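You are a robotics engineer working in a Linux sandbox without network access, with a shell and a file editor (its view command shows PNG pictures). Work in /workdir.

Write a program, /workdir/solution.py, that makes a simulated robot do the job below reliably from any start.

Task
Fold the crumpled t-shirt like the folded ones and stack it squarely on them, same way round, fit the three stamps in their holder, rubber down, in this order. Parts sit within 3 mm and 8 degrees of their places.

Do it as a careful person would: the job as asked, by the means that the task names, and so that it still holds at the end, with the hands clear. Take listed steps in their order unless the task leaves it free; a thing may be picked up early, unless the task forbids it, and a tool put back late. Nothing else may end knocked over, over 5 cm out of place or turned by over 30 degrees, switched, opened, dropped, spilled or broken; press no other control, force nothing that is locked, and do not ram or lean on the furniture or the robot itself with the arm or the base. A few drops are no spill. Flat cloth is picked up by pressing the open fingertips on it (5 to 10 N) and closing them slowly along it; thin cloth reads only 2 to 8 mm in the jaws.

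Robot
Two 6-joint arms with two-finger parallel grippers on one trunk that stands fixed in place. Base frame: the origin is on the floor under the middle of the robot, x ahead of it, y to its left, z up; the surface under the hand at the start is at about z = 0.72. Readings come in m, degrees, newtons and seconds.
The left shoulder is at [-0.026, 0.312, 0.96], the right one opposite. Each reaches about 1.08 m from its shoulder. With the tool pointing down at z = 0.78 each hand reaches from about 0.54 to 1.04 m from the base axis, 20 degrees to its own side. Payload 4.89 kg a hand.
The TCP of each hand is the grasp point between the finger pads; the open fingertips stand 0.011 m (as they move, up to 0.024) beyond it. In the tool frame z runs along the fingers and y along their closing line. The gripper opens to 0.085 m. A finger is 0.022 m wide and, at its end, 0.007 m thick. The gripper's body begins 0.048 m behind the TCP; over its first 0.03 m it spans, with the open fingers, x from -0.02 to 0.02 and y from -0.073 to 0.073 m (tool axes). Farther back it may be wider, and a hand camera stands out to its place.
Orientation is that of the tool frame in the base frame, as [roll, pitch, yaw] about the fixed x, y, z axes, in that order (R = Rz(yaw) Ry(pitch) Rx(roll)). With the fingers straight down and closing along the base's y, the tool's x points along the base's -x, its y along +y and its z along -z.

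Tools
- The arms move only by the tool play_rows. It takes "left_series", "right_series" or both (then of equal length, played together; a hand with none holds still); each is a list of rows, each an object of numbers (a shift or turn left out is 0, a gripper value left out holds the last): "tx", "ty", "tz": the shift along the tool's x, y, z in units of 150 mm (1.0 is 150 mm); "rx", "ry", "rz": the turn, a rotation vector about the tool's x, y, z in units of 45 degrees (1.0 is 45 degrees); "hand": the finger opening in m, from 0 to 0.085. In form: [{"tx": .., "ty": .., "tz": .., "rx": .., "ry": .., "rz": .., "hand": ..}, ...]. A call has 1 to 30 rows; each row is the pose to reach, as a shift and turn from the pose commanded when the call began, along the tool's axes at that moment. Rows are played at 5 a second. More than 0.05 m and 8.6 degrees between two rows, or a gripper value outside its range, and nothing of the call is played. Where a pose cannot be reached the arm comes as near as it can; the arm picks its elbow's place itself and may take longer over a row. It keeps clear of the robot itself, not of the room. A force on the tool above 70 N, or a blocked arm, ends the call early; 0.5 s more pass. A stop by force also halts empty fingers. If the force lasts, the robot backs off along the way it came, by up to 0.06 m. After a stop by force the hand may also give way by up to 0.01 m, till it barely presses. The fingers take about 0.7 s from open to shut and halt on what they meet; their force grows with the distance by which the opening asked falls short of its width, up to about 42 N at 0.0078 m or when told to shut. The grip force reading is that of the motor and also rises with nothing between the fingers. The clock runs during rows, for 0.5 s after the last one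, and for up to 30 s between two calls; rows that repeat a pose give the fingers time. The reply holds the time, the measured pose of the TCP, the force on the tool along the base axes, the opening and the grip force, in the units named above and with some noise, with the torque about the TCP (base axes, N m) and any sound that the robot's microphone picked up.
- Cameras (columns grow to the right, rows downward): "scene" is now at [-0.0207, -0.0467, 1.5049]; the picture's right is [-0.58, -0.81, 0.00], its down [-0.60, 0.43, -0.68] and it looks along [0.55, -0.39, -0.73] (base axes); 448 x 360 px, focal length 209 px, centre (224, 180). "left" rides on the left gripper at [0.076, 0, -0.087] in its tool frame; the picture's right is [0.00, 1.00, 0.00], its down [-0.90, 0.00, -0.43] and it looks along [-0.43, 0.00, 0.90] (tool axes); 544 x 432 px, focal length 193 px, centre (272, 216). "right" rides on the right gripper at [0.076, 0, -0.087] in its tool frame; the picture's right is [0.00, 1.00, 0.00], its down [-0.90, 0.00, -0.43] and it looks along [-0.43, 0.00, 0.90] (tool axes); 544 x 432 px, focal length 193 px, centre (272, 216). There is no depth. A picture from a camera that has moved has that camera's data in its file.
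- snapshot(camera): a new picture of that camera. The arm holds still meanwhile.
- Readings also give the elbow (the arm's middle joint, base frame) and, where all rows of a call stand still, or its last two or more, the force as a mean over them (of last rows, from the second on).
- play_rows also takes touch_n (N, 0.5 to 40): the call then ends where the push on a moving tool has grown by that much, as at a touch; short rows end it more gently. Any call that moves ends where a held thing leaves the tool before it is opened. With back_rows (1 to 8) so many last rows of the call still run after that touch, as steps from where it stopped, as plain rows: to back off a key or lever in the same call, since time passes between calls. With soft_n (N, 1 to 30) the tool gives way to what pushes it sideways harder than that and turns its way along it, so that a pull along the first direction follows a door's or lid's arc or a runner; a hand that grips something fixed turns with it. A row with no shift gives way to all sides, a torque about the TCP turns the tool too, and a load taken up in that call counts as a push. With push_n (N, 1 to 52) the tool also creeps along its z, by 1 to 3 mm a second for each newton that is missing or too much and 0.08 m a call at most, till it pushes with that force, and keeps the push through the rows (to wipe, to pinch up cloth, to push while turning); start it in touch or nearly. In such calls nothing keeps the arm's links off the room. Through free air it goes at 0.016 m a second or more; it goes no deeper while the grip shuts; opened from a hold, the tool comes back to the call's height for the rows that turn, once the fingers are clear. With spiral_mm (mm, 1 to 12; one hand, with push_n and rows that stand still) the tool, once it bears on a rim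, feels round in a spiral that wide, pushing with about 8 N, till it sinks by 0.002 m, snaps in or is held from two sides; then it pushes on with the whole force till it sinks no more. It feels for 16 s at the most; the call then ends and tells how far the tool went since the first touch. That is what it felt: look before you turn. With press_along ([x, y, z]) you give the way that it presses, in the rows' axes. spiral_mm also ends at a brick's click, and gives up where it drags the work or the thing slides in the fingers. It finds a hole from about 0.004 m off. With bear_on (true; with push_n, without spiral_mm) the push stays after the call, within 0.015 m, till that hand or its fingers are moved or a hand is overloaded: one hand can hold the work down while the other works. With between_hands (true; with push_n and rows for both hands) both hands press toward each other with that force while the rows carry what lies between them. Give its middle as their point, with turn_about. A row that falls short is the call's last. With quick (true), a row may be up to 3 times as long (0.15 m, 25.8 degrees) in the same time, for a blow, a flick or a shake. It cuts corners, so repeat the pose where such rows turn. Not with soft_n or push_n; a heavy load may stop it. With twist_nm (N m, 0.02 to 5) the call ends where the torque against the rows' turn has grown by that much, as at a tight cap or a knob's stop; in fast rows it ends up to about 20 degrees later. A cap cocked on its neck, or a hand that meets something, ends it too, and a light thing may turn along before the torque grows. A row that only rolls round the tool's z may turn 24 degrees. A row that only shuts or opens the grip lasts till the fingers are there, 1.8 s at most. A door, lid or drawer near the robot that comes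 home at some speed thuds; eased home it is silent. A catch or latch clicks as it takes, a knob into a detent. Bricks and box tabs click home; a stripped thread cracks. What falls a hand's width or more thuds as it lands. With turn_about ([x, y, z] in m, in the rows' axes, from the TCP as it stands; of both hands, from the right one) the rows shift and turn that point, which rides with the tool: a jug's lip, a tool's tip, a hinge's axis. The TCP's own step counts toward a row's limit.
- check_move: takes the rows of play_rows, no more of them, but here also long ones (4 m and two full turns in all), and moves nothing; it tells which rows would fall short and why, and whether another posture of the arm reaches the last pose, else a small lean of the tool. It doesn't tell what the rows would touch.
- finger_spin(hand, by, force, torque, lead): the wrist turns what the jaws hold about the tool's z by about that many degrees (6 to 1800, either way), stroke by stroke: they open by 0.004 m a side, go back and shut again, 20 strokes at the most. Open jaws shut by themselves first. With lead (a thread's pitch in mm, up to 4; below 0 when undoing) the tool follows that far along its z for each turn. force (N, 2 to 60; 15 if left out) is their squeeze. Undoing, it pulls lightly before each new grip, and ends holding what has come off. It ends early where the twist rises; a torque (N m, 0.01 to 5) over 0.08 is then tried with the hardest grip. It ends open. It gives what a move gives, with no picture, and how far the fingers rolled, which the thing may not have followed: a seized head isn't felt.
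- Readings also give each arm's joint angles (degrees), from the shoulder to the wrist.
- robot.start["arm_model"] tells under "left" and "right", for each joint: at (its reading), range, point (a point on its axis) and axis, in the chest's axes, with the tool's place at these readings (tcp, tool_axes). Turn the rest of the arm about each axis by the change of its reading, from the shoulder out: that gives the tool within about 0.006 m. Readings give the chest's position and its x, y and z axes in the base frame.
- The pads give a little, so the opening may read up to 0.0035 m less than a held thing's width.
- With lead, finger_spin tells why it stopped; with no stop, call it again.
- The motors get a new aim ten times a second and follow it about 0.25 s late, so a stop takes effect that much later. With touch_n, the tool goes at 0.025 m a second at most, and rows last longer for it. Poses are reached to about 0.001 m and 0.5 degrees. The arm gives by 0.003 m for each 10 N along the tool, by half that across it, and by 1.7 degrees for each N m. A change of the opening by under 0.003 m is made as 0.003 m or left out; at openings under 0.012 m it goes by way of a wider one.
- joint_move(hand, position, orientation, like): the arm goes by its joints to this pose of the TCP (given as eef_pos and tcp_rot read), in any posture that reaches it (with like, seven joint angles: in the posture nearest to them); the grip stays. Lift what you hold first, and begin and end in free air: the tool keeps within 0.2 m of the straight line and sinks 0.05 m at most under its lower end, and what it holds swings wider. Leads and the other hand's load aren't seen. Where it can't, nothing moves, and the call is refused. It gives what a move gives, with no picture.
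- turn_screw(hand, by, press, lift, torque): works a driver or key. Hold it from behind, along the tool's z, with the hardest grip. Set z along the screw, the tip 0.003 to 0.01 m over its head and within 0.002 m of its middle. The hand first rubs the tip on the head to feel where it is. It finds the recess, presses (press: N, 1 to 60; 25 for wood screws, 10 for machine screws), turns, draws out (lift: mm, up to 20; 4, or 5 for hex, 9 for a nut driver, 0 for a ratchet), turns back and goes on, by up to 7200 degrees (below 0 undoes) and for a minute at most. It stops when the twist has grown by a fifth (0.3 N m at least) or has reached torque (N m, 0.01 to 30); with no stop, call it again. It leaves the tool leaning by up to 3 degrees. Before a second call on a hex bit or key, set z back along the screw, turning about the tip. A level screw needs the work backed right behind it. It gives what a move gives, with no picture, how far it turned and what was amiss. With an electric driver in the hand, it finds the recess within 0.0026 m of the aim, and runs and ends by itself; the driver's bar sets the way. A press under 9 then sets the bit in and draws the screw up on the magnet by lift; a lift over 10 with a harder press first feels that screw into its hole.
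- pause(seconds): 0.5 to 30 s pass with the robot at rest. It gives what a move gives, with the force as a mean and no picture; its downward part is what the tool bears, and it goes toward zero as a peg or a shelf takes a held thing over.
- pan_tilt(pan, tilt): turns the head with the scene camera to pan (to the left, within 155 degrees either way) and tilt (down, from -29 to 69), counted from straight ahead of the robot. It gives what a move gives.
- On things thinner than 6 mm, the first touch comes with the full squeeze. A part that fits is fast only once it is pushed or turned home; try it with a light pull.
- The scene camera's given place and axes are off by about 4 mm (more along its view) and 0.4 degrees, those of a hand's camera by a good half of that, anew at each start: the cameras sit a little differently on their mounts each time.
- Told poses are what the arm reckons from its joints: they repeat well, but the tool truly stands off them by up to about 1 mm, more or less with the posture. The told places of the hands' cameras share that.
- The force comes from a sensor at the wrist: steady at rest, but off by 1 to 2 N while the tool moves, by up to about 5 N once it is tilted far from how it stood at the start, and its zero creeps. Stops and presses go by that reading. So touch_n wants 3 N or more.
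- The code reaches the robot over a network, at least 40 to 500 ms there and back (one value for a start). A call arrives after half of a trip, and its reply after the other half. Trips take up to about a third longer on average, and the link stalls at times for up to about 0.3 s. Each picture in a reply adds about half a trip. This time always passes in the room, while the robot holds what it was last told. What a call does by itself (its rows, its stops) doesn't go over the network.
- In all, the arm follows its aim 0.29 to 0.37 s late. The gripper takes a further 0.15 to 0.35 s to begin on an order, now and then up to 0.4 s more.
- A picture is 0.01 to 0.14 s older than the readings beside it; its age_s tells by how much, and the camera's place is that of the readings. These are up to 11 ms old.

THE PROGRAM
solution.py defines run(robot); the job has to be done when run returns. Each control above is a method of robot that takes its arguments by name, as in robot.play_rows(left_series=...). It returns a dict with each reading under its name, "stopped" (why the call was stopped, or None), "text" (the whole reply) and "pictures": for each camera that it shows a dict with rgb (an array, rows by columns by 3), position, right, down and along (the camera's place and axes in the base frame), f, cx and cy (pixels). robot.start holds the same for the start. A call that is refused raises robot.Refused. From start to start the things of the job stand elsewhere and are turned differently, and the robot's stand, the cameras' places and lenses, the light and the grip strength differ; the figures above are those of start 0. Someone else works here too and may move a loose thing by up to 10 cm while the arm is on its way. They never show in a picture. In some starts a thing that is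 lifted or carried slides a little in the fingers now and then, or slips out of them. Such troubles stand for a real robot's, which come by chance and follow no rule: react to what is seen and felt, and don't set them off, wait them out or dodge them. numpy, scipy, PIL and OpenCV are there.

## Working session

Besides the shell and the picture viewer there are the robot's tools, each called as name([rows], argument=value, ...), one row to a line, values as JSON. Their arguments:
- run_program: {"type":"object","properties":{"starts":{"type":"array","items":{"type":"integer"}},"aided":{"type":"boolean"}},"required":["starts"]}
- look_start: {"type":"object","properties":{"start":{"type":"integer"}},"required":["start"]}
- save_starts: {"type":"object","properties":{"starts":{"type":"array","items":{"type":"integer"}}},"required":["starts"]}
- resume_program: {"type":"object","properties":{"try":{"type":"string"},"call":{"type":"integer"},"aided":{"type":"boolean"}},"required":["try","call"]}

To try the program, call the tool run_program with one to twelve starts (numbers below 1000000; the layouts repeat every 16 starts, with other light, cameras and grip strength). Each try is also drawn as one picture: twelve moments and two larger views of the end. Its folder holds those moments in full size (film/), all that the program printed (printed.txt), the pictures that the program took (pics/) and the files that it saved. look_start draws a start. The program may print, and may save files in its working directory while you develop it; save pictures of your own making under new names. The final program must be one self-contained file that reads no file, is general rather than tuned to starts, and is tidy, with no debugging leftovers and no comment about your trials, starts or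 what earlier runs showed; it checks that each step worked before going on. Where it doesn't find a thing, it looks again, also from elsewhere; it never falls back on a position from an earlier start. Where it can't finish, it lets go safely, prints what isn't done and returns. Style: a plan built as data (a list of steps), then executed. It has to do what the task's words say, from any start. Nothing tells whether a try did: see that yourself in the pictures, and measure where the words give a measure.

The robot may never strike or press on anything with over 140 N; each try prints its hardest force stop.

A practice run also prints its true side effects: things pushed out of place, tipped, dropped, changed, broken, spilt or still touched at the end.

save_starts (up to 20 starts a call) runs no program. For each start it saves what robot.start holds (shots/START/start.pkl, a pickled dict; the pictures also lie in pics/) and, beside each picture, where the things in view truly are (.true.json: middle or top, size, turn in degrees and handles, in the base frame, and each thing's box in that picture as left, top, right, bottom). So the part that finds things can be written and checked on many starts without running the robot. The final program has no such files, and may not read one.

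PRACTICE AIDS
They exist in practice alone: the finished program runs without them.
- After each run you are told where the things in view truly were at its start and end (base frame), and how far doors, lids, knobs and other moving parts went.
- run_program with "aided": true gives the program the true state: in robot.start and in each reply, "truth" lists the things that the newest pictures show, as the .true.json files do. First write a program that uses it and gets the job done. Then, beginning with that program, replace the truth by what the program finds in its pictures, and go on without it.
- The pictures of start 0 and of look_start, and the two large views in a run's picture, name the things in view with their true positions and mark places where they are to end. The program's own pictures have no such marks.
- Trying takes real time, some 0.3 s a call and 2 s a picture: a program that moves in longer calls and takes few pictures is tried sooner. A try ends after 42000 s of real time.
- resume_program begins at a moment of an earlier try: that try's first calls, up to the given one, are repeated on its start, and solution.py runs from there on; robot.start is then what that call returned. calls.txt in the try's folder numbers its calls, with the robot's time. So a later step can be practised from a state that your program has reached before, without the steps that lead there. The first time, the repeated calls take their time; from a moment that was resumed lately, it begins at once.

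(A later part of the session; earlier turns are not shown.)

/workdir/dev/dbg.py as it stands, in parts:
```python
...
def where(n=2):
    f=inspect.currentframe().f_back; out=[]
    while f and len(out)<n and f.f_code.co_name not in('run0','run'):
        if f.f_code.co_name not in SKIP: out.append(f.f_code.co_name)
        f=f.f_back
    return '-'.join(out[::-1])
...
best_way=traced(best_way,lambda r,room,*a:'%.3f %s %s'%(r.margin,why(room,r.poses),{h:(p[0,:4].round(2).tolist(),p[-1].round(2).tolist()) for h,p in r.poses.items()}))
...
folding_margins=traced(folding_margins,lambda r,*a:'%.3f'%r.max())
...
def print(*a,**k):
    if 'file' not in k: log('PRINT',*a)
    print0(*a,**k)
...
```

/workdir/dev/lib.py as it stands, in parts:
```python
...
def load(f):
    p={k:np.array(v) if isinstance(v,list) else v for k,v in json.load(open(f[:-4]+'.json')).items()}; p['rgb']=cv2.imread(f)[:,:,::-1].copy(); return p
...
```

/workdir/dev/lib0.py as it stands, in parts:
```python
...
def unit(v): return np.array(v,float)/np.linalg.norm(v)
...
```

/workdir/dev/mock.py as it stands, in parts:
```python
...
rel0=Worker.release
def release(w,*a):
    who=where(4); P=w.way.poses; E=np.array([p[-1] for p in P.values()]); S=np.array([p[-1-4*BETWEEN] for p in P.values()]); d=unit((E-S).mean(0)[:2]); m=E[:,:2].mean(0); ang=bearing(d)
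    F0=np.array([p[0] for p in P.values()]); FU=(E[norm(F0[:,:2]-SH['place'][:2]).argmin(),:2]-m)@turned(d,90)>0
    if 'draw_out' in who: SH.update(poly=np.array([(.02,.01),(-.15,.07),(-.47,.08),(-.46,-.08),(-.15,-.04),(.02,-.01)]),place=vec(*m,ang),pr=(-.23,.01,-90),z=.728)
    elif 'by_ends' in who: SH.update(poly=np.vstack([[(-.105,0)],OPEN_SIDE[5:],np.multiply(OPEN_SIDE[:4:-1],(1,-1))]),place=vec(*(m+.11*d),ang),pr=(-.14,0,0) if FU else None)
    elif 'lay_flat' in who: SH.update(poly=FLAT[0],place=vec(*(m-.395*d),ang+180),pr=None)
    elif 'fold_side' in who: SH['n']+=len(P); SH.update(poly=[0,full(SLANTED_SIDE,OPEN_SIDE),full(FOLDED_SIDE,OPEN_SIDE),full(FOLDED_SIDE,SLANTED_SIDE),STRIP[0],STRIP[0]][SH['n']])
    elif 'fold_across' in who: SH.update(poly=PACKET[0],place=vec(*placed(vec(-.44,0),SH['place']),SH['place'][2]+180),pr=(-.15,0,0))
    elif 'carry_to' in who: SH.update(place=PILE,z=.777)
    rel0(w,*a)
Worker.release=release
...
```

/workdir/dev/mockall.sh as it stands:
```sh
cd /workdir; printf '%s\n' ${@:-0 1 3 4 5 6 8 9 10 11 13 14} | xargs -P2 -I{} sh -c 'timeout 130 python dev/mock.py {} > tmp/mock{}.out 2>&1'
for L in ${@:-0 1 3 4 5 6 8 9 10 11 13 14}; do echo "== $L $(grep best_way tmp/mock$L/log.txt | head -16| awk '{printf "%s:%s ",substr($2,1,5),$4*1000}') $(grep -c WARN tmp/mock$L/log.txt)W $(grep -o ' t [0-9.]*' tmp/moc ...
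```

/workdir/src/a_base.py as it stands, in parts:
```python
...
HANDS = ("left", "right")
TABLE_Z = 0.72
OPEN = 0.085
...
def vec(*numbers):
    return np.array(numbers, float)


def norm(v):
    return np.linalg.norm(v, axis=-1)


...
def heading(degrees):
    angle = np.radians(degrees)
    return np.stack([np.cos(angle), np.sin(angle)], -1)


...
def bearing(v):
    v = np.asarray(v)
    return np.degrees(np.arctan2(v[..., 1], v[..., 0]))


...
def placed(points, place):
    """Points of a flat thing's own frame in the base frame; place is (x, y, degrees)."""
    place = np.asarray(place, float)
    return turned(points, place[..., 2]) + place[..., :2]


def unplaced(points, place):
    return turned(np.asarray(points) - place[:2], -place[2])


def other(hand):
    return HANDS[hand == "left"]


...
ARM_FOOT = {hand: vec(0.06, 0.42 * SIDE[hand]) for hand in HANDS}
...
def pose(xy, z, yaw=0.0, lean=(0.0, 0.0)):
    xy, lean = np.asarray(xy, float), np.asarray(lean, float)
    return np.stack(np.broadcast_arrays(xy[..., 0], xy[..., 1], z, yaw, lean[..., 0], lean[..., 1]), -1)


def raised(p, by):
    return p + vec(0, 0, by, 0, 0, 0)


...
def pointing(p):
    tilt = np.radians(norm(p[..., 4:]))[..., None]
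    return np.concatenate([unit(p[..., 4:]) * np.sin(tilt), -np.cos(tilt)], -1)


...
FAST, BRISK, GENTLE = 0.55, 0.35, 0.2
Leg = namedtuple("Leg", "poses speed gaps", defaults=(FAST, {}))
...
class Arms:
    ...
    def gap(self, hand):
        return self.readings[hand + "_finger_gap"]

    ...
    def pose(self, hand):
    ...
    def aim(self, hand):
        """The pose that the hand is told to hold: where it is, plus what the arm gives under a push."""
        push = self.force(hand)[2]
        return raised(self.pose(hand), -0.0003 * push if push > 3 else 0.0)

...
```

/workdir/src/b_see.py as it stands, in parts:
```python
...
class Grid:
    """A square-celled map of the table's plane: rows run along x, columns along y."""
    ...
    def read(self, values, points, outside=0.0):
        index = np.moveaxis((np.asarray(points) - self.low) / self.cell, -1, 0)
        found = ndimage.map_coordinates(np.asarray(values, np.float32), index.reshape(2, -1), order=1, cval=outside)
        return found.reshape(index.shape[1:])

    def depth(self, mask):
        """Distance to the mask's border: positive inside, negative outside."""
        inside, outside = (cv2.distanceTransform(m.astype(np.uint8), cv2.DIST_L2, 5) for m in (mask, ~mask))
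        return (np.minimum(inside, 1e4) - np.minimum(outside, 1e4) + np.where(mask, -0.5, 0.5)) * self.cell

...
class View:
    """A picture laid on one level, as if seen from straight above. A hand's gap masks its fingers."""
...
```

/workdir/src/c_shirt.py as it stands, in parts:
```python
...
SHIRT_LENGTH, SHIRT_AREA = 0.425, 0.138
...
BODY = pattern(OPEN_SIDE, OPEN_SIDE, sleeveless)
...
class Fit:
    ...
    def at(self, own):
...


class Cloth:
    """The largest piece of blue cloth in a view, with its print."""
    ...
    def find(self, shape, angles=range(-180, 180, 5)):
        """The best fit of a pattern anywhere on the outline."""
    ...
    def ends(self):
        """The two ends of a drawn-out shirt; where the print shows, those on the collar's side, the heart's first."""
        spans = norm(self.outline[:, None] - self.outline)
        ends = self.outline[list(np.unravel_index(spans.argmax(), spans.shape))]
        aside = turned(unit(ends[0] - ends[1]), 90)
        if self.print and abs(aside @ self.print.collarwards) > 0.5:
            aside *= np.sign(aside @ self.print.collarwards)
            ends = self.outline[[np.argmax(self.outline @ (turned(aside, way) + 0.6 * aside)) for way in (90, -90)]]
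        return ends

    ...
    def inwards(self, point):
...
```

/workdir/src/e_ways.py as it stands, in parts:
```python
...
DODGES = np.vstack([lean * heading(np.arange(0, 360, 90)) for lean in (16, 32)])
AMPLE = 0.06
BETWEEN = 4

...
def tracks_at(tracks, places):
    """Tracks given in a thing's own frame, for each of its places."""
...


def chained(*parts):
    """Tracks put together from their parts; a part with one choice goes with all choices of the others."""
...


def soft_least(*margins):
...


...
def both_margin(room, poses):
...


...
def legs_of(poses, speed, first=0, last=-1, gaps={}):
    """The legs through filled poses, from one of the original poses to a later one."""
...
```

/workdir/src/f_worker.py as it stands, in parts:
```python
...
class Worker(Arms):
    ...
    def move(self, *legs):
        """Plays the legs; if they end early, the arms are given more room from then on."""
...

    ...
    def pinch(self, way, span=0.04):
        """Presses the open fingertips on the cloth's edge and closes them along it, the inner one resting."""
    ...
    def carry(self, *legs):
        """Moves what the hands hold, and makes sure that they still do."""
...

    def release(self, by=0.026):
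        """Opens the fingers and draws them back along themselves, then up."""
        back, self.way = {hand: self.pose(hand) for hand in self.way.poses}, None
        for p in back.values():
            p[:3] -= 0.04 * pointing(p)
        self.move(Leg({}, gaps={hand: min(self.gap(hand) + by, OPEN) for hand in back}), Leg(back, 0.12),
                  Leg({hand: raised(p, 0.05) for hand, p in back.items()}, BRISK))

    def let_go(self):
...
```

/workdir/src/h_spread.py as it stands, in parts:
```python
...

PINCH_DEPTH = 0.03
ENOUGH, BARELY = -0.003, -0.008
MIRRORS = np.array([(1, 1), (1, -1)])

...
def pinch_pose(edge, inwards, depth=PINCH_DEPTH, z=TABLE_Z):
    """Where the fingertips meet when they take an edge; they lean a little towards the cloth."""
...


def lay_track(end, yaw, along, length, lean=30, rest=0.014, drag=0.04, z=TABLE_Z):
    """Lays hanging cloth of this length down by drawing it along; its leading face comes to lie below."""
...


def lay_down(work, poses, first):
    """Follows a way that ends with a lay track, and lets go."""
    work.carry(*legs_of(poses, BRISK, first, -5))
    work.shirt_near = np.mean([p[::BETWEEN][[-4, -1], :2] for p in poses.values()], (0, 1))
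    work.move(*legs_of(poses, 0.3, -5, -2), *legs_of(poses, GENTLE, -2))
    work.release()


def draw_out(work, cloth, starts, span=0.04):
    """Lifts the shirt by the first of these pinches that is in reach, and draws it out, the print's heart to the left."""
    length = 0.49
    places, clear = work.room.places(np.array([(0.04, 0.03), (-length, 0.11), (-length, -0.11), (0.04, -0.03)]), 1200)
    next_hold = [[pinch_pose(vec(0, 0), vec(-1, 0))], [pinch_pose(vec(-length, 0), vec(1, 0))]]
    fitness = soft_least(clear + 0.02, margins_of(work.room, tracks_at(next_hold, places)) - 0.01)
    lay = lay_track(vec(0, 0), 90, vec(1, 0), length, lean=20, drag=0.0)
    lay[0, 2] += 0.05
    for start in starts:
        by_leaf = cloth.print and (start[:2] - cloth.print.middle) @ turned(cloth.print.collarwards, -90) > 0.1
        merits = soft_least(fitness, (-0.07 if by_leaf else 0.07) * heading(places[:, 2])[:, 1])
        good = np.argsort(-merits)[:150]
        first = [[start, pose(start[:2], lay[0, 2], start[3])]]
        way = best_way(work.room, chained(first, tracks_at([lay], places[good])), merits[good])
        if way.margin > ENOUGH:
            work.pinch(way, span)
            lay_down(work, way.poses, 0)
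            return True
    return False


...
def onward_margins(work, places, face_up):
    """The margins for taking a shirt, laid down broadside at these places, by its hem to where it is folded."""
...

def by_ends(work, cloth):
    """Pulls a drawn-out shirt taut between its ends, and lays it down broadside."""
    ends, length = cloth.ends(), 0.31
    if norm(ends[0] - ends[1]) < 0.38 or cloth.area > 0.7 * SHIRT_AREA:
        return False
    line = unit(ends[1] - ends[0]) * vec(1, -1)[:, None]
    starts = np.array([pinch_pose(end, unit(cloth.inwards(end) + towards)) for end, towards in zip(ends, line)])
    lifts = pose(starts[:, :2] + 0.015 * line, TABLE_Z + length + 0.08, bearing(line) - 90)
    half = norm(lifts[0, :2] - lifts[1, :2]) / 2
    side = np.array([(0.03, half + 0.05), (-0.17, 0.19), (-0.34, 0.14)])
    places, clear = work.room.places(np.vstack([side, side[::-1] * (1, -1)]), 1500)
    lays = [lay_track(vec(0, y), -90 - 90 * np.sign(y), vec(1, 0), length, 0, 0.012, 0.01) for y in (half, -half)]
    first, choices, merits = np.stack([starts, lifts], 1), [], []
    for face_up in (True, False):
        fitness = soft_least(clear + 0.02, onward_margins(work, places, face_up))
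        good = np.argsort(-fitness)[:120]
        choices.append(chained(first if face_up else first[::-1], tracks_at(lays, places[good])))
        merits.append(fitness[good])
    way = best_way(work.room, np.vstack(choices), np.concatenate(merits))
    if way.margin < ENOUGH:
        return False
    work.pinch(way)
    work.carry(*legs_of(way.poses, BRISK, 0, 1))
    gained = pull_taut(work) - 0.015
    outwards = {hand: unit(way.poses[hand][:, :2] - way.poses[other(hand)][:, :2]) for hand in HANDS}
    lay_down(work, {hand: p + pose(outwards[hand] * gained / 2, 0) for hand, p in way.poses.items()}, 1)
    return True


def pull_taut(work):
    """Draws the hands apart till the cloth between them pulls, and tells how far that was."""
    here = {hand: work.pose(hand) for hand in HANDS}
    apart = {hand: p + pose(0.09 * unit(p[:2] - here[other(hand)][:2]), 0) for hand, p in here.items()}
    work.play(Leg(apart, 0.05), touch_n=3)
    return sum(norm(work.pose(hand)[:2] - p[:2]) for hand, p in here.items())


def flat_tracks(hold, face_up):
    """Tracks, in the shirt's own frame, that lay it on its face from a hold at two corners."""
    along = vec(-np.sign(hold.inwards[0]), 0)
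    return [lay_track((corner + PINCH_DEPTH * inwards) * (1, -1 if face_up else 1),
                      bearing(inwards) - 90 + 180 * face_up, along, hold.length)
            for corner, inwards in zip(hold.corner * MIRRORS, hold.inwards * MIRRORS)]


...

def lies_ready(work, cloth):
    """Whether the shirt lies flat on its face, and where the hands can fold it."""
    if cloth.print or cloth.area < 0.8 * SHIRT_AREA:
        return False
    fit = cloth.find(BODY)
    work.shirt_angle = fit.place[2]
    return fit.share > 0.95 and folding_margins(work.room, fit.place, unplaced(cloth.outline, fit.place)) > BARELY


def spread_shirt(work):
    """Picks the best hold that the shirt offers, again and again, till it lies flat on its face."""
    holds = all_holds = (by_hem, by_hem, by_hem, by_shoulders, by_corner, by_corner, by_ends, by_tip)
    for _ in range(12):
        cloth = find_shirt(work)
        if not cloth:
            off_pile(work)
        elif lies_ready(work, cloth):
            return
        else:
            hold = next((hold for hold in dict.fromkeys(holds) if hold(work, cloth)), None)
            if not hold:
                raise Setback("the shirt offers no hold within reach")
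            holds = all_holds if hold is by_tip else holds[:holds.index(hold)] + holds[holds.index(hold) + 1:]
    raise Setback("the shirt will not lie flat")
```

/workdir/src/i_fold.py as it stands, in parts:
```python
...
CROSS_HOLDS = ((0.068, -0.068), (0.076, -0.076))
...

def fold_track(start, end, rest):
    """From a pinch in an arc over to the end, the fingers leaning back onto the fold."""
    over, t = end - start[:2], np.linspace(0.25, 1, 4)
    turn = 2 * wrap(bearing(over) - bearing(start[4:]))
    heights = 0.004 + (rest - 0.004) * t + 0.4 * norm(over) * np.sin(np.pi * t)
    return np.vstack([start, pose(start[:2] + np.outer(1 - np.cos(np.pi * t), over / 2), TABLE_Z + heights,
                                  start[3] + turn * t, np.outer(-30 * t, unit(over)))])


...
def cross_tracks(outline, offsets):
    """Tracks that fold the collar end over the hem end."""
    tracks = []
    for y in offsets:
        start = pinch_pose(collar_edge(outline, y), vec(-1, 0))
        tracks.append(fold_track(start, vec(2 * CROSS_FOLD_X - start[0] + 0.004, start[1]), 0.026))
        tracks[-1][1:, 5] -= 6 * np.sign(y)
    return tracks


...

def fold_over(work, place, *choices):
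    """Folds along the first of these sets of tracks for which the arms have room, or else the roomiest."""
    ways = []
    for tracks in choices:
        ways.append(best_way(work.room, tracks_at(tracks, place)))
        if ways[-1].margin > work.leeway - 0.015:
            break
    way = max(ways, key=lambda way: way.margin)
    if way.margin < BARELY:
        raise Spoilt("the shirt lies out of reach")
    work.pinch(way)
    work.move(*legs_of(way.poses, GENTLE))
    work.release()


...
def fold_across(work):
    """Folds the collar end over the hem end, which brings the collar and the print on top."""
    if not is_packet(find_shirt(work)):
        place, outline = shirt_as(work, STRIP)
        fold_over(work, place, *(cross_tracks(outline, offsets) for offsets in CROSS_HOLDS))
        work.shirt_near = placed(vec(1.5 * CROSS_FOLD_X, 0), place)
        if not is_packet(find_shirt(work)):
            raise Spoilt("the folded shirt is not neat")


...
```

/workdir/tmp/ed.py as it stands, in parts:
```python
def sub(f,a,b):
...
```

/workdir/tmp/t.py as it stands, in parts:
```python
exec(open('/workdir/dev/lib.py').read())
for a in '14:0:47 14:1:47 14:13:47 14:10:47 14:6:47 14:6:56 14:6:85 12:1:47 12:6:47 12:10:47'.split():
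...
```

View /workdir/tmp/a.png

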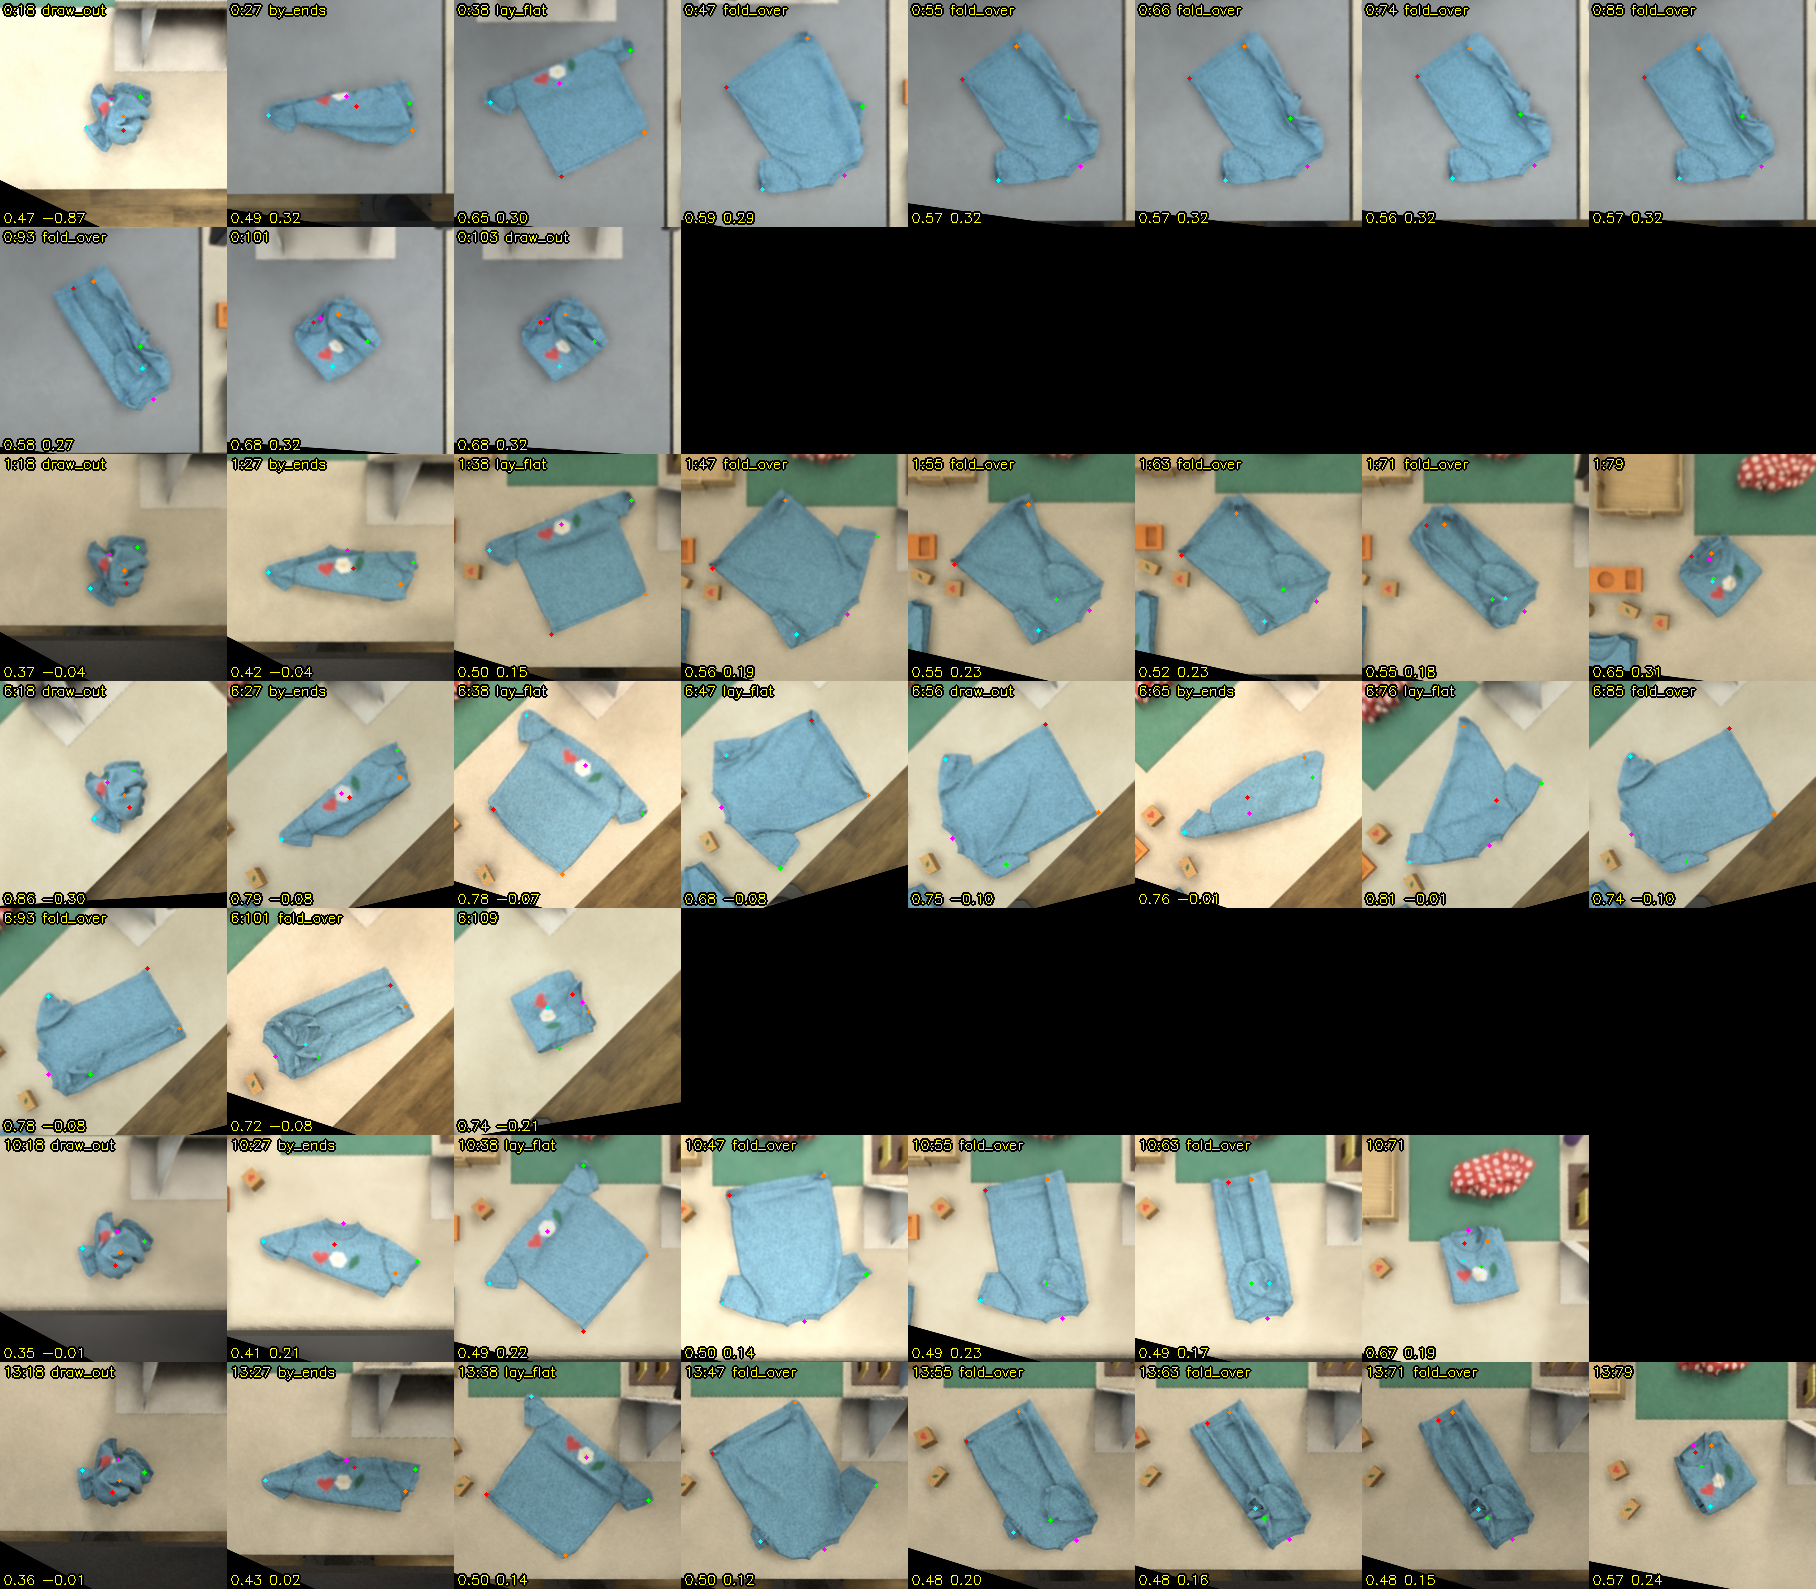

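```bash
cd /workdir && for s in 1 6 10 13; do echo == $s; grep -E 'snap .*(find_shirt|stack_seen)' runs/014_start$s/log.txt | awk '{printf "%s:%s ",$1,$NF}'; echo; done; grep -A14 -E '^PILE' runs/014_start10/log.txt | cut -c1-230
cat > tmp/roll.py <<'E'
exec(open('/workdir/dev/lib.py').read())
for r,L,n in [(14,0,47),(14,1,47),(14,6,47),(14,6,56),(14,6,85),(14,10,47),(14,13,47)]:
    f=glob.glob(f'/workdir/runs/{r:03d}_start{L}/s{n:03d}*png')[0]; p=load(f); c=p['own'][:4,:2].mean(0)
    cl=Cloth(View(p,Grid(c-.42,c+.42,.002),.728,.085)); fit=cl.find(BODY); D=cl.grid.depth(cl.mask); q=vec(-.058,.155)*MIRRORS; o=unplaced(cl.outline,fit.place)
    z=(o[:,0]>-.27)&(o[:,0]<-.08)
    print(L,n,'%.2f'%fit.share,'%.2f'%(cl.area/SHIRT_AREA),cl.grid.read(D,placed(q,fit.place)),cl.grid.read(D,fit.at(q)),o[z][o[z,1].argmax()],o[z][o[z,1].argmin()])
E
python tmp/roll.py
```

```text
== 1
18:0.838 27:0.769 38:0.748 47:0.754 55:0.754 63:0.765 71:0.769 79:0.771 94:0.826 108:0.824 124:0.819 
== 6
18:0.838 27:0.774 38:0.751 47:0.749 56:0.746 65:0.765 76:0.749 85:0.747 93:0.755 101:0.757 109:0.764 124:0.811 138:0.803 154:0.799 
== 10
18:0.838 27:0.758 38:0.753 47:0.746 55:0.751 63:0.753 71:0.762 84:0.836 98:0.823 114:0.82 
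== 13
18:0.838 27:0.771 38:0.749 47:0.755 55:0.755 63:0.773 71:0.773 79:0.778 94:0.816 108:0.806 124:0.804 
PILE [0.39  0.655 1.435]
  # carry_to_pile packet 0.97 [ 0.731  0.199 11.14 ] area 0.0405 cpu 0.0
  # carry_to_pile best_way 0.015 lroll@2.0:15,ltall@0.0:38 {'left': ([0.68, 0.19, 0.75, -78.86], [0.37, 0.65, 0.8, -88.57, -40.99, -0.63])} cpu 0.1
76 pinch left=10 right=10 real 7 t 192.4  l [0.7116, 0.1943, 0.7893] F[-0.2, -0.6, 0.0] g0.0653/0.1 r [0.1697, -0.79, 1.1996] F[-0.8, 0.1, 0.0] g0.03/0.0
77 pinch left=4 real 18 t 194.1  l [0.7125, 0.1939, 0.743] F[0.2, -0.2, 0.3] g0.0653/0.1
78 snap left pinch-check_cloth_unmoved 0.28 0.759
  # pinch check_cloth_unmoved [0. 0.] cpu 0.0
79 pinch left=8 push_=6 real 70 t 197.0  l [0.6829, 0.1885, 0.7472] F[2.5, 0.1, 7.4] g0.0041/24.0
80 carry left=22 real 120 t 202.3  l [0.1801, 0.6478, 1.0058] F[1.3, -0.4, -0.6] g0.0041/24.0
81 carry_to_pile left=11 real 81 t 205.4  l [0.3724, 0.6542, 0.799] F[0.3, -0.1, 0.5] g0.0041/23.7
82 release left=5 real 52 t 207.9  l [0.3987, 0.6547, 0.879] F[1.3, -0.5, -0.4] g0.03/0.1
83 look left=9 right=9 real 8 t 210.7  l [0.2825, 0.653, 1.1073] F[-0.1, -0.2, -0.4] g0.0852/0.0 r [0.1704, -0.7894, 1.1997] F[0.0, -0.2, 0.2] g0.03/0.1
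84 snap left stack_seen-look 0.22 0.836
  # seen packet 0.99 [0.387 0.66  3.989] area 0.0330 cpu 0.0
SEEN laid x -0.219 -0.007 y -0.089 0.091 0.836 [[-0.028, 0.093], [-0.212, 0.064], [-0.198, -0.073], [0.001, -0.033], [-0.017, 0.005]]
0 47 0.97 0.96 [-0.0392  0.0151] [-0.0351  0.0079] [-0.1578  0.1755] [-0.0957 -0.2289]
1 47 1.00 0.92 [-0.012  -0.0026] [-0.0048  0.001 ] [-0.1172  0.2376] [-0.083  -0.1873]
6 47 0.99 0.92 [-0.0027 -0.0054] [-0.0003 -0.0035] [-0.1061  0.2351] [-0.0902 -0.1881]
6 56 1.00 0.95 [0.003  0.0041] [0.0032 0.0031] [-0.1021  0.1752] [-0.1165 -0.2246]
6 85 0.98 0.92 [-0.0048  0.0085] [-0.0016  0.0077] [-0.1713  0.1697] [-0.124  -0.2217]
10 47 1.00 1.01 [-0.0011  0.0116] [-0.0032  0.0037] [-0.1009  0.2199] [-0.1071 -0.2385]
13 47 0.99 0.96 [ 0.0029 -0.0253] [-0.0001 -0.0243] [-0.0963  0.2359] [-0.109  -0.1733]
```

```bash
cd /workdir && cat tmp/ed.py && python - <<'E'
exec(open('/workdir/tmp/ed.py').read())
# A: sweep on release
sub('src/f_worker.py','''    def release(self, by=0.026):
        """Opens the fingers and draws them back along themselves, then up."""
        back, self.way = {hand: self.pose(hand) for hand in self.way.poses}, None
        for p in back.values():
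            p[:3] -= 0.04 * pointing(p)
        self.move(Leg({}, gaps={hand: min(self.gap(hand) + by, OPEN) for hand in back}), Leg(back, 0.12),
                  Leg({hand: raised(p, 0.05) for hand, p in back.items()}, BRISK))
''','''    def release(self, by=0.026, sweep=0.0):
        """Opens the fingers, sweeps on to comb down what they held, and draws them back along themselves."""
        poses, self.way = self.way.poses, None
        for length in np.linspace(sweep, 0, 4):
            swept = {hand: self.aim(hand) + pose(length * unit(p[-1, :2] - p[-2, :2]), 0) for hand, p in poses.items()}
            if both_margin(self.room, swept) > ENOUGH:
                break
        back = {hand: p - np.append(0.04 * pointing(p), np.zeros(3)) for hand, p in swept.items()}
        self.move(Leg({}, gaps={hand: min(self.gap(hand) + by, OPEN) for hand in poses}), Leg(swept, 0.08),
                  Leg(back, 0.12), Leg({hand: raised(p, 0.05) for hand, p in back.items()}, BRISK))
''')
sub('src/h_spread.py','ENOUGH, BARELY = -0.003, -0.008\n','')
sub('src/e_ways.py','AMPLE = 0.06\n','AMPLE, ENOUGH, BARELY = 0.06, -0.003, -0.008\n')
sub('src/h_spread.py','''def lay_down(work, poses, first):''','''def lay_down(work, poses, first, sweep=0.0):''')
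sub('src/h_spread.py','''*legs_of(poses, GENTLE, -2))
    work.release()''','''*legs_of(poses, GENTLE, -2))
    work.release(sweep=sweep)''')
sub('src/h_spread.py','''bearing(inwards) - 90 + 180 * face_up, along, hold.length)''','''bearing(inwards) - 90 + 180 * face_up, along, hold.length, 10, 0.011)''')
sub('src/h_spread.py','''    work.pinch(way)
    lay_down(work, way.poses, 0)
    return True


def by_edge''','''    work.pinch(way)
    lay_down(work, way.poses, 0, 0.045 * face_up)
    return True


def by_edge''')
sub('src/i_fold.py','def fold_track(start, end, rest):','def fold_track(start, end, rest, lean=30):')
sub('src/i_fold.py','np.outer(-30 * t, unit(over))','np.outer(-lean * t, unit(over))')
sub('src/i_fold.py','start[1]), 0.026))','start[1]), 0.023, 15))')
sub('src/i_fold.py','def fold_over(work, place, *choices):','def fold_over(work, place, *choices, sweep=0.0):')
sub('src/i_fold.py','''    work.move(*legs_of(way.poses, GENTLE))
    work.release()''','''    work.move(*legs_of(way.poses, GENTLE))
    work.release(sweep=sweep)''')
sub('src/i_fold.py','for offsets in CROSS_HOLDS))','for offsets in CROSS_HOLDS), sweep=0.04)')
# C
sub('src/h_spread.py','''        merits = soft_least(fitness, (-0.07 if by_leaf else 0.07) * heading(places[:, 2])[:, 1])
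''','''        foot_distances = [norm(places[:, :2] - foot) + 9 * (norm(start[:2] - foot) > 1.0) for foot in ARM_FOOT.values()]
        upright = 0.5 * (0.95 - np.min(foot_distances, 0))
        merits = soft_least(fitness, upright, (-0.07 if by_leaf else 0.07) * heading(places[:, 2])[:, 1])
''')
sub('src/c_shirt.py','''        ends = self.outline[list(np.unravel_index(spans.argmax(), spans.shape))]
''','''        ends = self.outline[list(np.unravel_index(spans.argmax(), spans.shape))]
        ends = ends[np.argsort(-ends[:, 1])]
''')
s=open('src/h_spread.py').read(); a=s.index('def by_ends'); b=s.index('def pull_taut')
s=s[:a]+'''def broadside_way(work, cloth, ends):
    """The best way from pinches at the two ends up, apart and down; the first end is taken for the heart's."""
    line, length = unit(ends[1] - ends[0]) * vec(1, -1)[:, None], 0.31
    starts = np.array([pinch_pose(end, unit(cloth.inwards(end) + towards)) for end, towards in zip(ends, line)])
    lifts = pose(starts[:, :2] + 0.015 * line, TABLE_Z + length + 0.08, bearing(line) - 90)
    taut = lifts - pose(USUAL_SLACK / 2 * line, 0)
    half = norm(taut[0, :2] - taut[1, :2]) / 2
    side = np.array([(0.03, half + 0.01), (-0.17, 0.19), (-0.34, 0.14)])
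    places, clear = work.room.places(np.vstack([side, side[::-1] * (1, -1)]), 1500)
    lays = [lay_track(vec(0, y), -90 - 90 * np.sign(y), vec(1, 0), length, 0, 0.012, 0.01) for y in (half, -half)]
    first, choices, merits = np.stack([starts, lifts, taut], 1), [], []
    for face_up in (True, False):
        fitness = soft_least(clear + 0.02, onward_margins(work, places, face_up))
        good = np.argsort(-fitness)[:120]
        choices.append(chained(first if face_up else first[::-1], tracks_at(lays, places[good])))
        merits.append(fitness[good])
    return best_way(work.room, np.vstack(choices), np.concatenate(merits))


def by_ends(work, cloth):
    """Pulls a drawn-out shirt taut between its ends, and lays it down broadside."""
    ends = cloth.ends()
    if norm(ends[0] - ends[1]) < 0.38 or cloth.area > 0.7 * SHIRT_AREA:
        return False
    ways = (broadside_way(work, cloth, pair) for pair in (ends, ends[::-1]))
    way = next((way for way in ways if way.margin > ENOUGH), None)
    if not way:
        return False
    work.pinch(way)
    work.carry(*legs_of(way.poses, BRISK, 0, 1))
    wider = pull_taut(work) - 0.015 - USUAL_SLACK
    outwards = {hand: unit(way.poses[hand][:, :2] - way.poses[other(hand)][:, :2]) for hand in HANDS}
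    lay_down(work, {hand: p + pose(outwards[hand] * wider / 2, 0) for hand, p in way.poses.items()}, 2)
    return True


'''+s[b:]
s=s.replace('PINCH_DEPTH = 0.03\n','PINCH_DEPTH = 0.03\nUSUAL_SLACK = 0.08\n')
# B
a=s.index('def lies_ready'); b=s.index('def spread_shirt')
s=s[:a]+'''def back_of(cloth):
    """The place of a shirt that lies spread out on its face, or None."""
    fit = not cloth.print and cloth.area > 0.8 * SHIRT_AREA and cloth.find(BODY)
    return fit.place if fit and fit.share > 0.95 else None


def rolled_sides(cloth, place):
    """The sides on which the shoulder is rolled under."""
    depths = cloth.grid.read(cloth.grid.depth(cloth.mask), placed(vec(-0.058, 0.155) * MIRRORS, place))
    return vec(1, -1)[depths < -0.018]


def by_sleeve(work, cloth):
    """Draws a sleeve out from under the body, where its cuff shows."""
    place = back_of(cloth)
    for side in () if place is None else rolled_sides(cloth, place):
        outline = unplaced(cloth.outline, place)
        out = np.where(abs(outline[:, 0] + 0.17) < 0.09, side * outline[:, 1], 0)
        start = pinch_pose(outline[out > out.max() - 0.004].mean(0), vec(0, -side), 0.018)
        track = [start, raised(start, 0.012), pose((-0.125, 0.215 * side), TABLE_Z + 0.012, start[3])]
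        way = best_way(work.room, tracks_at([track], place))
        if out.max() > 0.162 and way.margin > ENOUGH:
            work.pinch(way)
            work.move(*legs_of(way.poses, 0.1))
            work.release()
            return True
    return False


def lies_ready(work, cloth, fussy):
    """Whether the shirt lies flat on its face, and where the hands can fold it."""
    place = back_of(cloth)
    if place is None or fussy and len(rolled_sides(cloth, place)):
        return False
    work.shirt_angle = place[2]
    return folding_margins(work.room, place, unplaced(cloth.outline, place)) > BARELY


'''+s[b:]
s=s.replace('''(by_hem, by_hem, by_hem, by_shoulders, by_corner, by_corner, by_ends, by_tip)
    for _ in range(12):''','''(*[by_sleeve] * 3, *[by_hem] * 3, by_shoulders, by_corner, by_corner, by_ends, by_tip)
    for tries in range(14):''').replace('lies_ready(work, cloth):\n            return','lies_ready(work, cloth, tries < 9):\n            return')
open('src/h_spread.py','w').write(s)
E
sh dev/build.sh dev/dbg.py; timeout 560 sh dev/mockall.sh 0 1 3 4 5 6 8 9 10 11 13 14
```

```text
def sub(f,a,b):
    f='/workdir/'+f; s=open(f).read(); assert s.count(a)==1,(f,a,s.count(a)); open(f,'w').write(s.replace(a,b))
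1756 solution.py
== 0 draw_:17  0W  t 32.8
TypeError: release() got an unexpected keyword argument 'sweep'
== 1 draw_:49  0W  t 32.8
TypeError: release() got an unexpected keyword argument 'sweep'
== 3 draw_:31  0W  t 32.2
TypeError: release() got an unexpected keyword argument 'sweep'
== 4 draw_:17  0W  t 32.6
TypeError: release() got an unexpected keyword argument 'sweep'
== 5 draw_:24  0W  t 32.8
TypeError: release() got an unexpected keyword argument 'sweep'
== 6 draw_:30  0W  t 28.4
TypeError: release() got an unexpected keyword argument 'sweep'
== 8 draw_:70  0W  t 30.6
TypeError: release() got an unexpected keyword argument 'sweep'
== 9 draw_:63  0W  t 31.6
TypeError: release() got an unexpected keyword argument 'sweep'
== 10 draw_:74  0W  t 31.6
TypeError: release() got an unexpected keyword argument 'sweep'
== 11 draw_:63  0W  t 29.0
TypeError: release() got an unexpected keyword argument 'sweep'
== 13 draw_:52  0W  t 31.2
TypeError: release() got an unexpected keyword argument 'sweep'
== 14 draw_:60  0W  t 33.8
TypeError: release() got an unexpected keyword argument 'sweep'
```

```bash
cd /workdir && sed -i 's/def release(w,\*a):/def release(w,*a,**k):/; s/rel0(w,\*a)/rel0(w,*a,**k)/' dev/mock.py && timeout 570 sh dev/mockall.sh 0 1 3 4 5 6 8 9 10 11 13 14; for L in 0 3 4 5 6; do grep best_way tmp/mock$L/log.txt | head -3 | cut -c1-260; done
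```

```text
== 0 draw_:17 broad:-95 broad:-21 draw_:32 broad:19 lay_f:41 fold_:42 fold_:-26 fold_:72 fold_:1 fold_:33 carry:59 way_t:105 way_t:118 way_t:109  19W  t 305.0
== 1 draw_:49 broad:28 lay_f:22 lay_f:-37 lay_f:4 lay_f:-23 lay_f:36 fold_:32 fold_:16 fold_:20 carry:39 way_t:116 way_t:119 way_t:104  0W  t 303.0
== 3 draw_:31 broad:-95 broad:-37 draw_:29 broad:10 lay_f:31 fold_:42 fold_:-26 fold_:72 fold_:1 fold_:33 carry:61 way_t:123 way_t:91 way_t:75  19W  t 301.0
== 4 draw_:17 broad:-40 broad:-21 draw_:29 broad:21 lay_f:34 fold_:44 fold_:-15 fold_:42 fold_:-4 fold_:86 fold_:37 carry:65 way_t:135 way_t:111 way_t:62  0W  t 298.6
== 5 draw_:24 broad:-95 broad:-25 draw_:29 broad:10 lay_f:41 fold_:42 fold_:-26 fold_:72 fold_:1 fold_:33 carry:60 way_t:78 way_t:89 way_t:66  19W  t 302.2
== 6 draw_:30 broad:21 lay_f:35 fold_:76 fold_:31 fold_:-4 fold_:6 carry:40 way_t:61 way_t:103 way_t:75  0W  t 256.6
== 8 draw_:70 broad:15 lay_f:26 fold_:59 fold_:39 fold_:26 carry:38 way_t:124 way_t:116 way_t:73  15W  t 253.8
== 9 draw_:63 broad:6 lay_f:12 fold_:19 fold_:4 fold_:-10 fold_:3 carry:61 way_t:90 way_t:90 way_t:81  0W  t 262.8
== 10 draw_:74 broad:28 lay_f:10 fold_:-11 fold_:17 fold_:-13 fold_:23 fold_:16 fold_:9 carry:53 way_t:53 way_t:123 way_t:78  0W  t 268.2
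== 11 draw_:63 broad:20 lay_f:26 fold_:59 fold_:39 fold_:23 carry:40 way_t:125 way_t:89 way_t:106  9W  t 254.4
== 13 draw_:52 broad:45 lay_f:14 lay_f:-31 lay_f:19 lay_f:-85 lay_f:-57 draw_:9 broad:34 lay_f:2 fold_:26 fold_:27 fold_:20 carry:100 way_t:98 way_t:86  1W  t 351.8
== 14 draw_:60 broad:33 lay_f:13 lay_f:-100 lay_f:21 fold_:25 fold_:26 fold_:19 carry:75 way_t:119 way_t:90 way_t:74  0W  t 282.2
  # draw_out best_way 0.017 apart@6.0:17,rfar@1.5:26 {'right': ([0.42, -0.81, 0.75, 15.2], [0.38, 0.4, 0.76, 60.0, 5.0, -0.7])} cpu 0.7
  # broadside_way best_way -0.095 apart@3.0:-95,rself@6.8:-43 {'right': ([0.39, 0.4, 0.75, 50.56], [0.54, 0.56, 0.75, 40.0, 23.97, 49.5]), 'left': ([0.78, 0.22, 0.75, -93.9], [0.84, 0.22, 0.75, -140.0, 32.0, 0.0])} cpu 1.9
  # broadside_way best_way -0.021 apart@0.5:-21,rroll@7.0:18 {'left': ([0.78, 0.22, 0.75, 86.1], [0.75, 0.6, 0.75, 180.0, 32.0, 0.0]), 'right': ([0.39, 0.4, 0.75, 50.56], [0.77, 0.12, 0.76, 180.0, -4.08, 9.11])} cpu 1.9
  # draw_out best_way 0.031 rfar@6.0:31,rself@6.0:66 {'right': ([0.38, -0.7, 0.75, 19.01], [0.39, 0.38, 0.76, 60.0, -10.87, -0.75])} cpu 0.7
  # broadside_way best_way -0.095 apart@3.5:-95,rself@7.0:-13 {'right': ([0.4, 0.38, 0.75, 49.31], [0.57, 0.52, 0.74, 40.0, 28.58, 52.76]), 'left': ([0.79, 0.2, 0.75, 83.06], [0.87, 0.17, 0.75, 40.0, 32.0, 0.0])} cpu 1.9
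  # broadside_way best_way -0.037 apart@2.0:-37,rfar@3.0:31 {'right': ([0.4, 0.38, 0.75, 49.31], [0.35, 0.14, 0.75, 160.0, -32.0, 0.0]), 'left': ([0.79, 0.2, 0.75, -96.94], [0.5, 0.59, 0.76, -20.0, 0.0, 0.0])} cpu 1.9
  # draw_out best_way 0.017 apart@6.0:17,rself@6.0:29 {'right': ([0.35, -0.74, 0.75, -4.57], [0.38, 0.4, 0.76, 60.0, 5.0, -0.7])} cpu 0.7
  # broadside_way best_way -0.040 apart@2.0:-40,rself@4.8:6 {'right': ([0.39, 0.4, 0.75, 50.56], [0.43, 0.57, 0.74, 60.0, 15.82, 58.13]), 'left': ([0.78, 0.22, 0.75, -93.9], [0.84, 0.35, 0.75, -120.0, 32.0, 0.0])} cpu 1.7
  # broadside_way best_way -0.021 apart@0.5:-21,rroll@7.0:17 {'left': ([0.78, 0.22, 0.75, 86.1], [0.79, 0.62, 0.75, 180.0, 32.0, 0.0]), 'right': ([0.39, 0.4, 0.75, 50.56], [0.8, 0.14, 0.76, 180.0, 3.97, 15.04])} cpu 1.8
  # draw_out best_way 0.024 rfar@1.8:24,rself@6.0:66 {'right': ([0.37, -0.81, 0.75, -13.8], [0.39, 0.38, 0.76, 60.0, -10.87, -0.75])} cpu 0.6
  # broadside_way best_way -0.095 apart@2.8:-92,rself@7.0:-33 {'right': ([0.4, 0.38, 0.75, 49.31], [0.54, 0.55, 0.74, 40.0, 13.0, 58.17]), 'left': ([0.79, 0.2, 0.75, 83.06], [0.85, 0.2, 0.76, 40.0, 0.0, 0.0])} cpu 1.6
  # broadside_way best_way -0.025 apart@2.0:-25,ltall@4.2:33 {'right': ([0.4, 0.38, 0.75, 49.31], [0.34, 0.23, 0.75, 130.0, -32.0, 0.0]), 'left': ([0.79, 0.2, 0.75, 83.06], [0.68, 0.54, 0.75, 130.0, 32.0, 0.0])} cpu 1.7
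  # draw_out best_way 0.030 rfar@1.0:30,rself@6.0:215 {'right': ([0.79, -0.26, 0.75, 34.2], [0.74, 0.13, 0.76, 20.0, 10.71, -15.63])} cpu 0.7
  # broadside_way best_way 0.021 rfar@0.0:21,ltall@7.0:29 {'left': ([0.75, 0.13, 0.75, 10.28], [0.97, 0.03, 0.74, -30.0, 64.26, 4.24]), 'right': ([0.94, -0.26, 0.75, 45.13], [0.75, -0.38, 0.76, -30.0, 0.0, 0.0])} cpu 1.6
  # lay_flat best_way 0.035 lfar@5.0:35,apart@2.0:80 {'left': ([0.68, 0.07, 0.75, 60.19], [0.88, -0.14, 0.75, 30.0, 32.12, -16.78]), 'right': ([0.55, -0.14, 0.75, 60.19], [0.68, -0.28, 0.75, 30.0, -5.0, 8.66])} cpu 0.4
```

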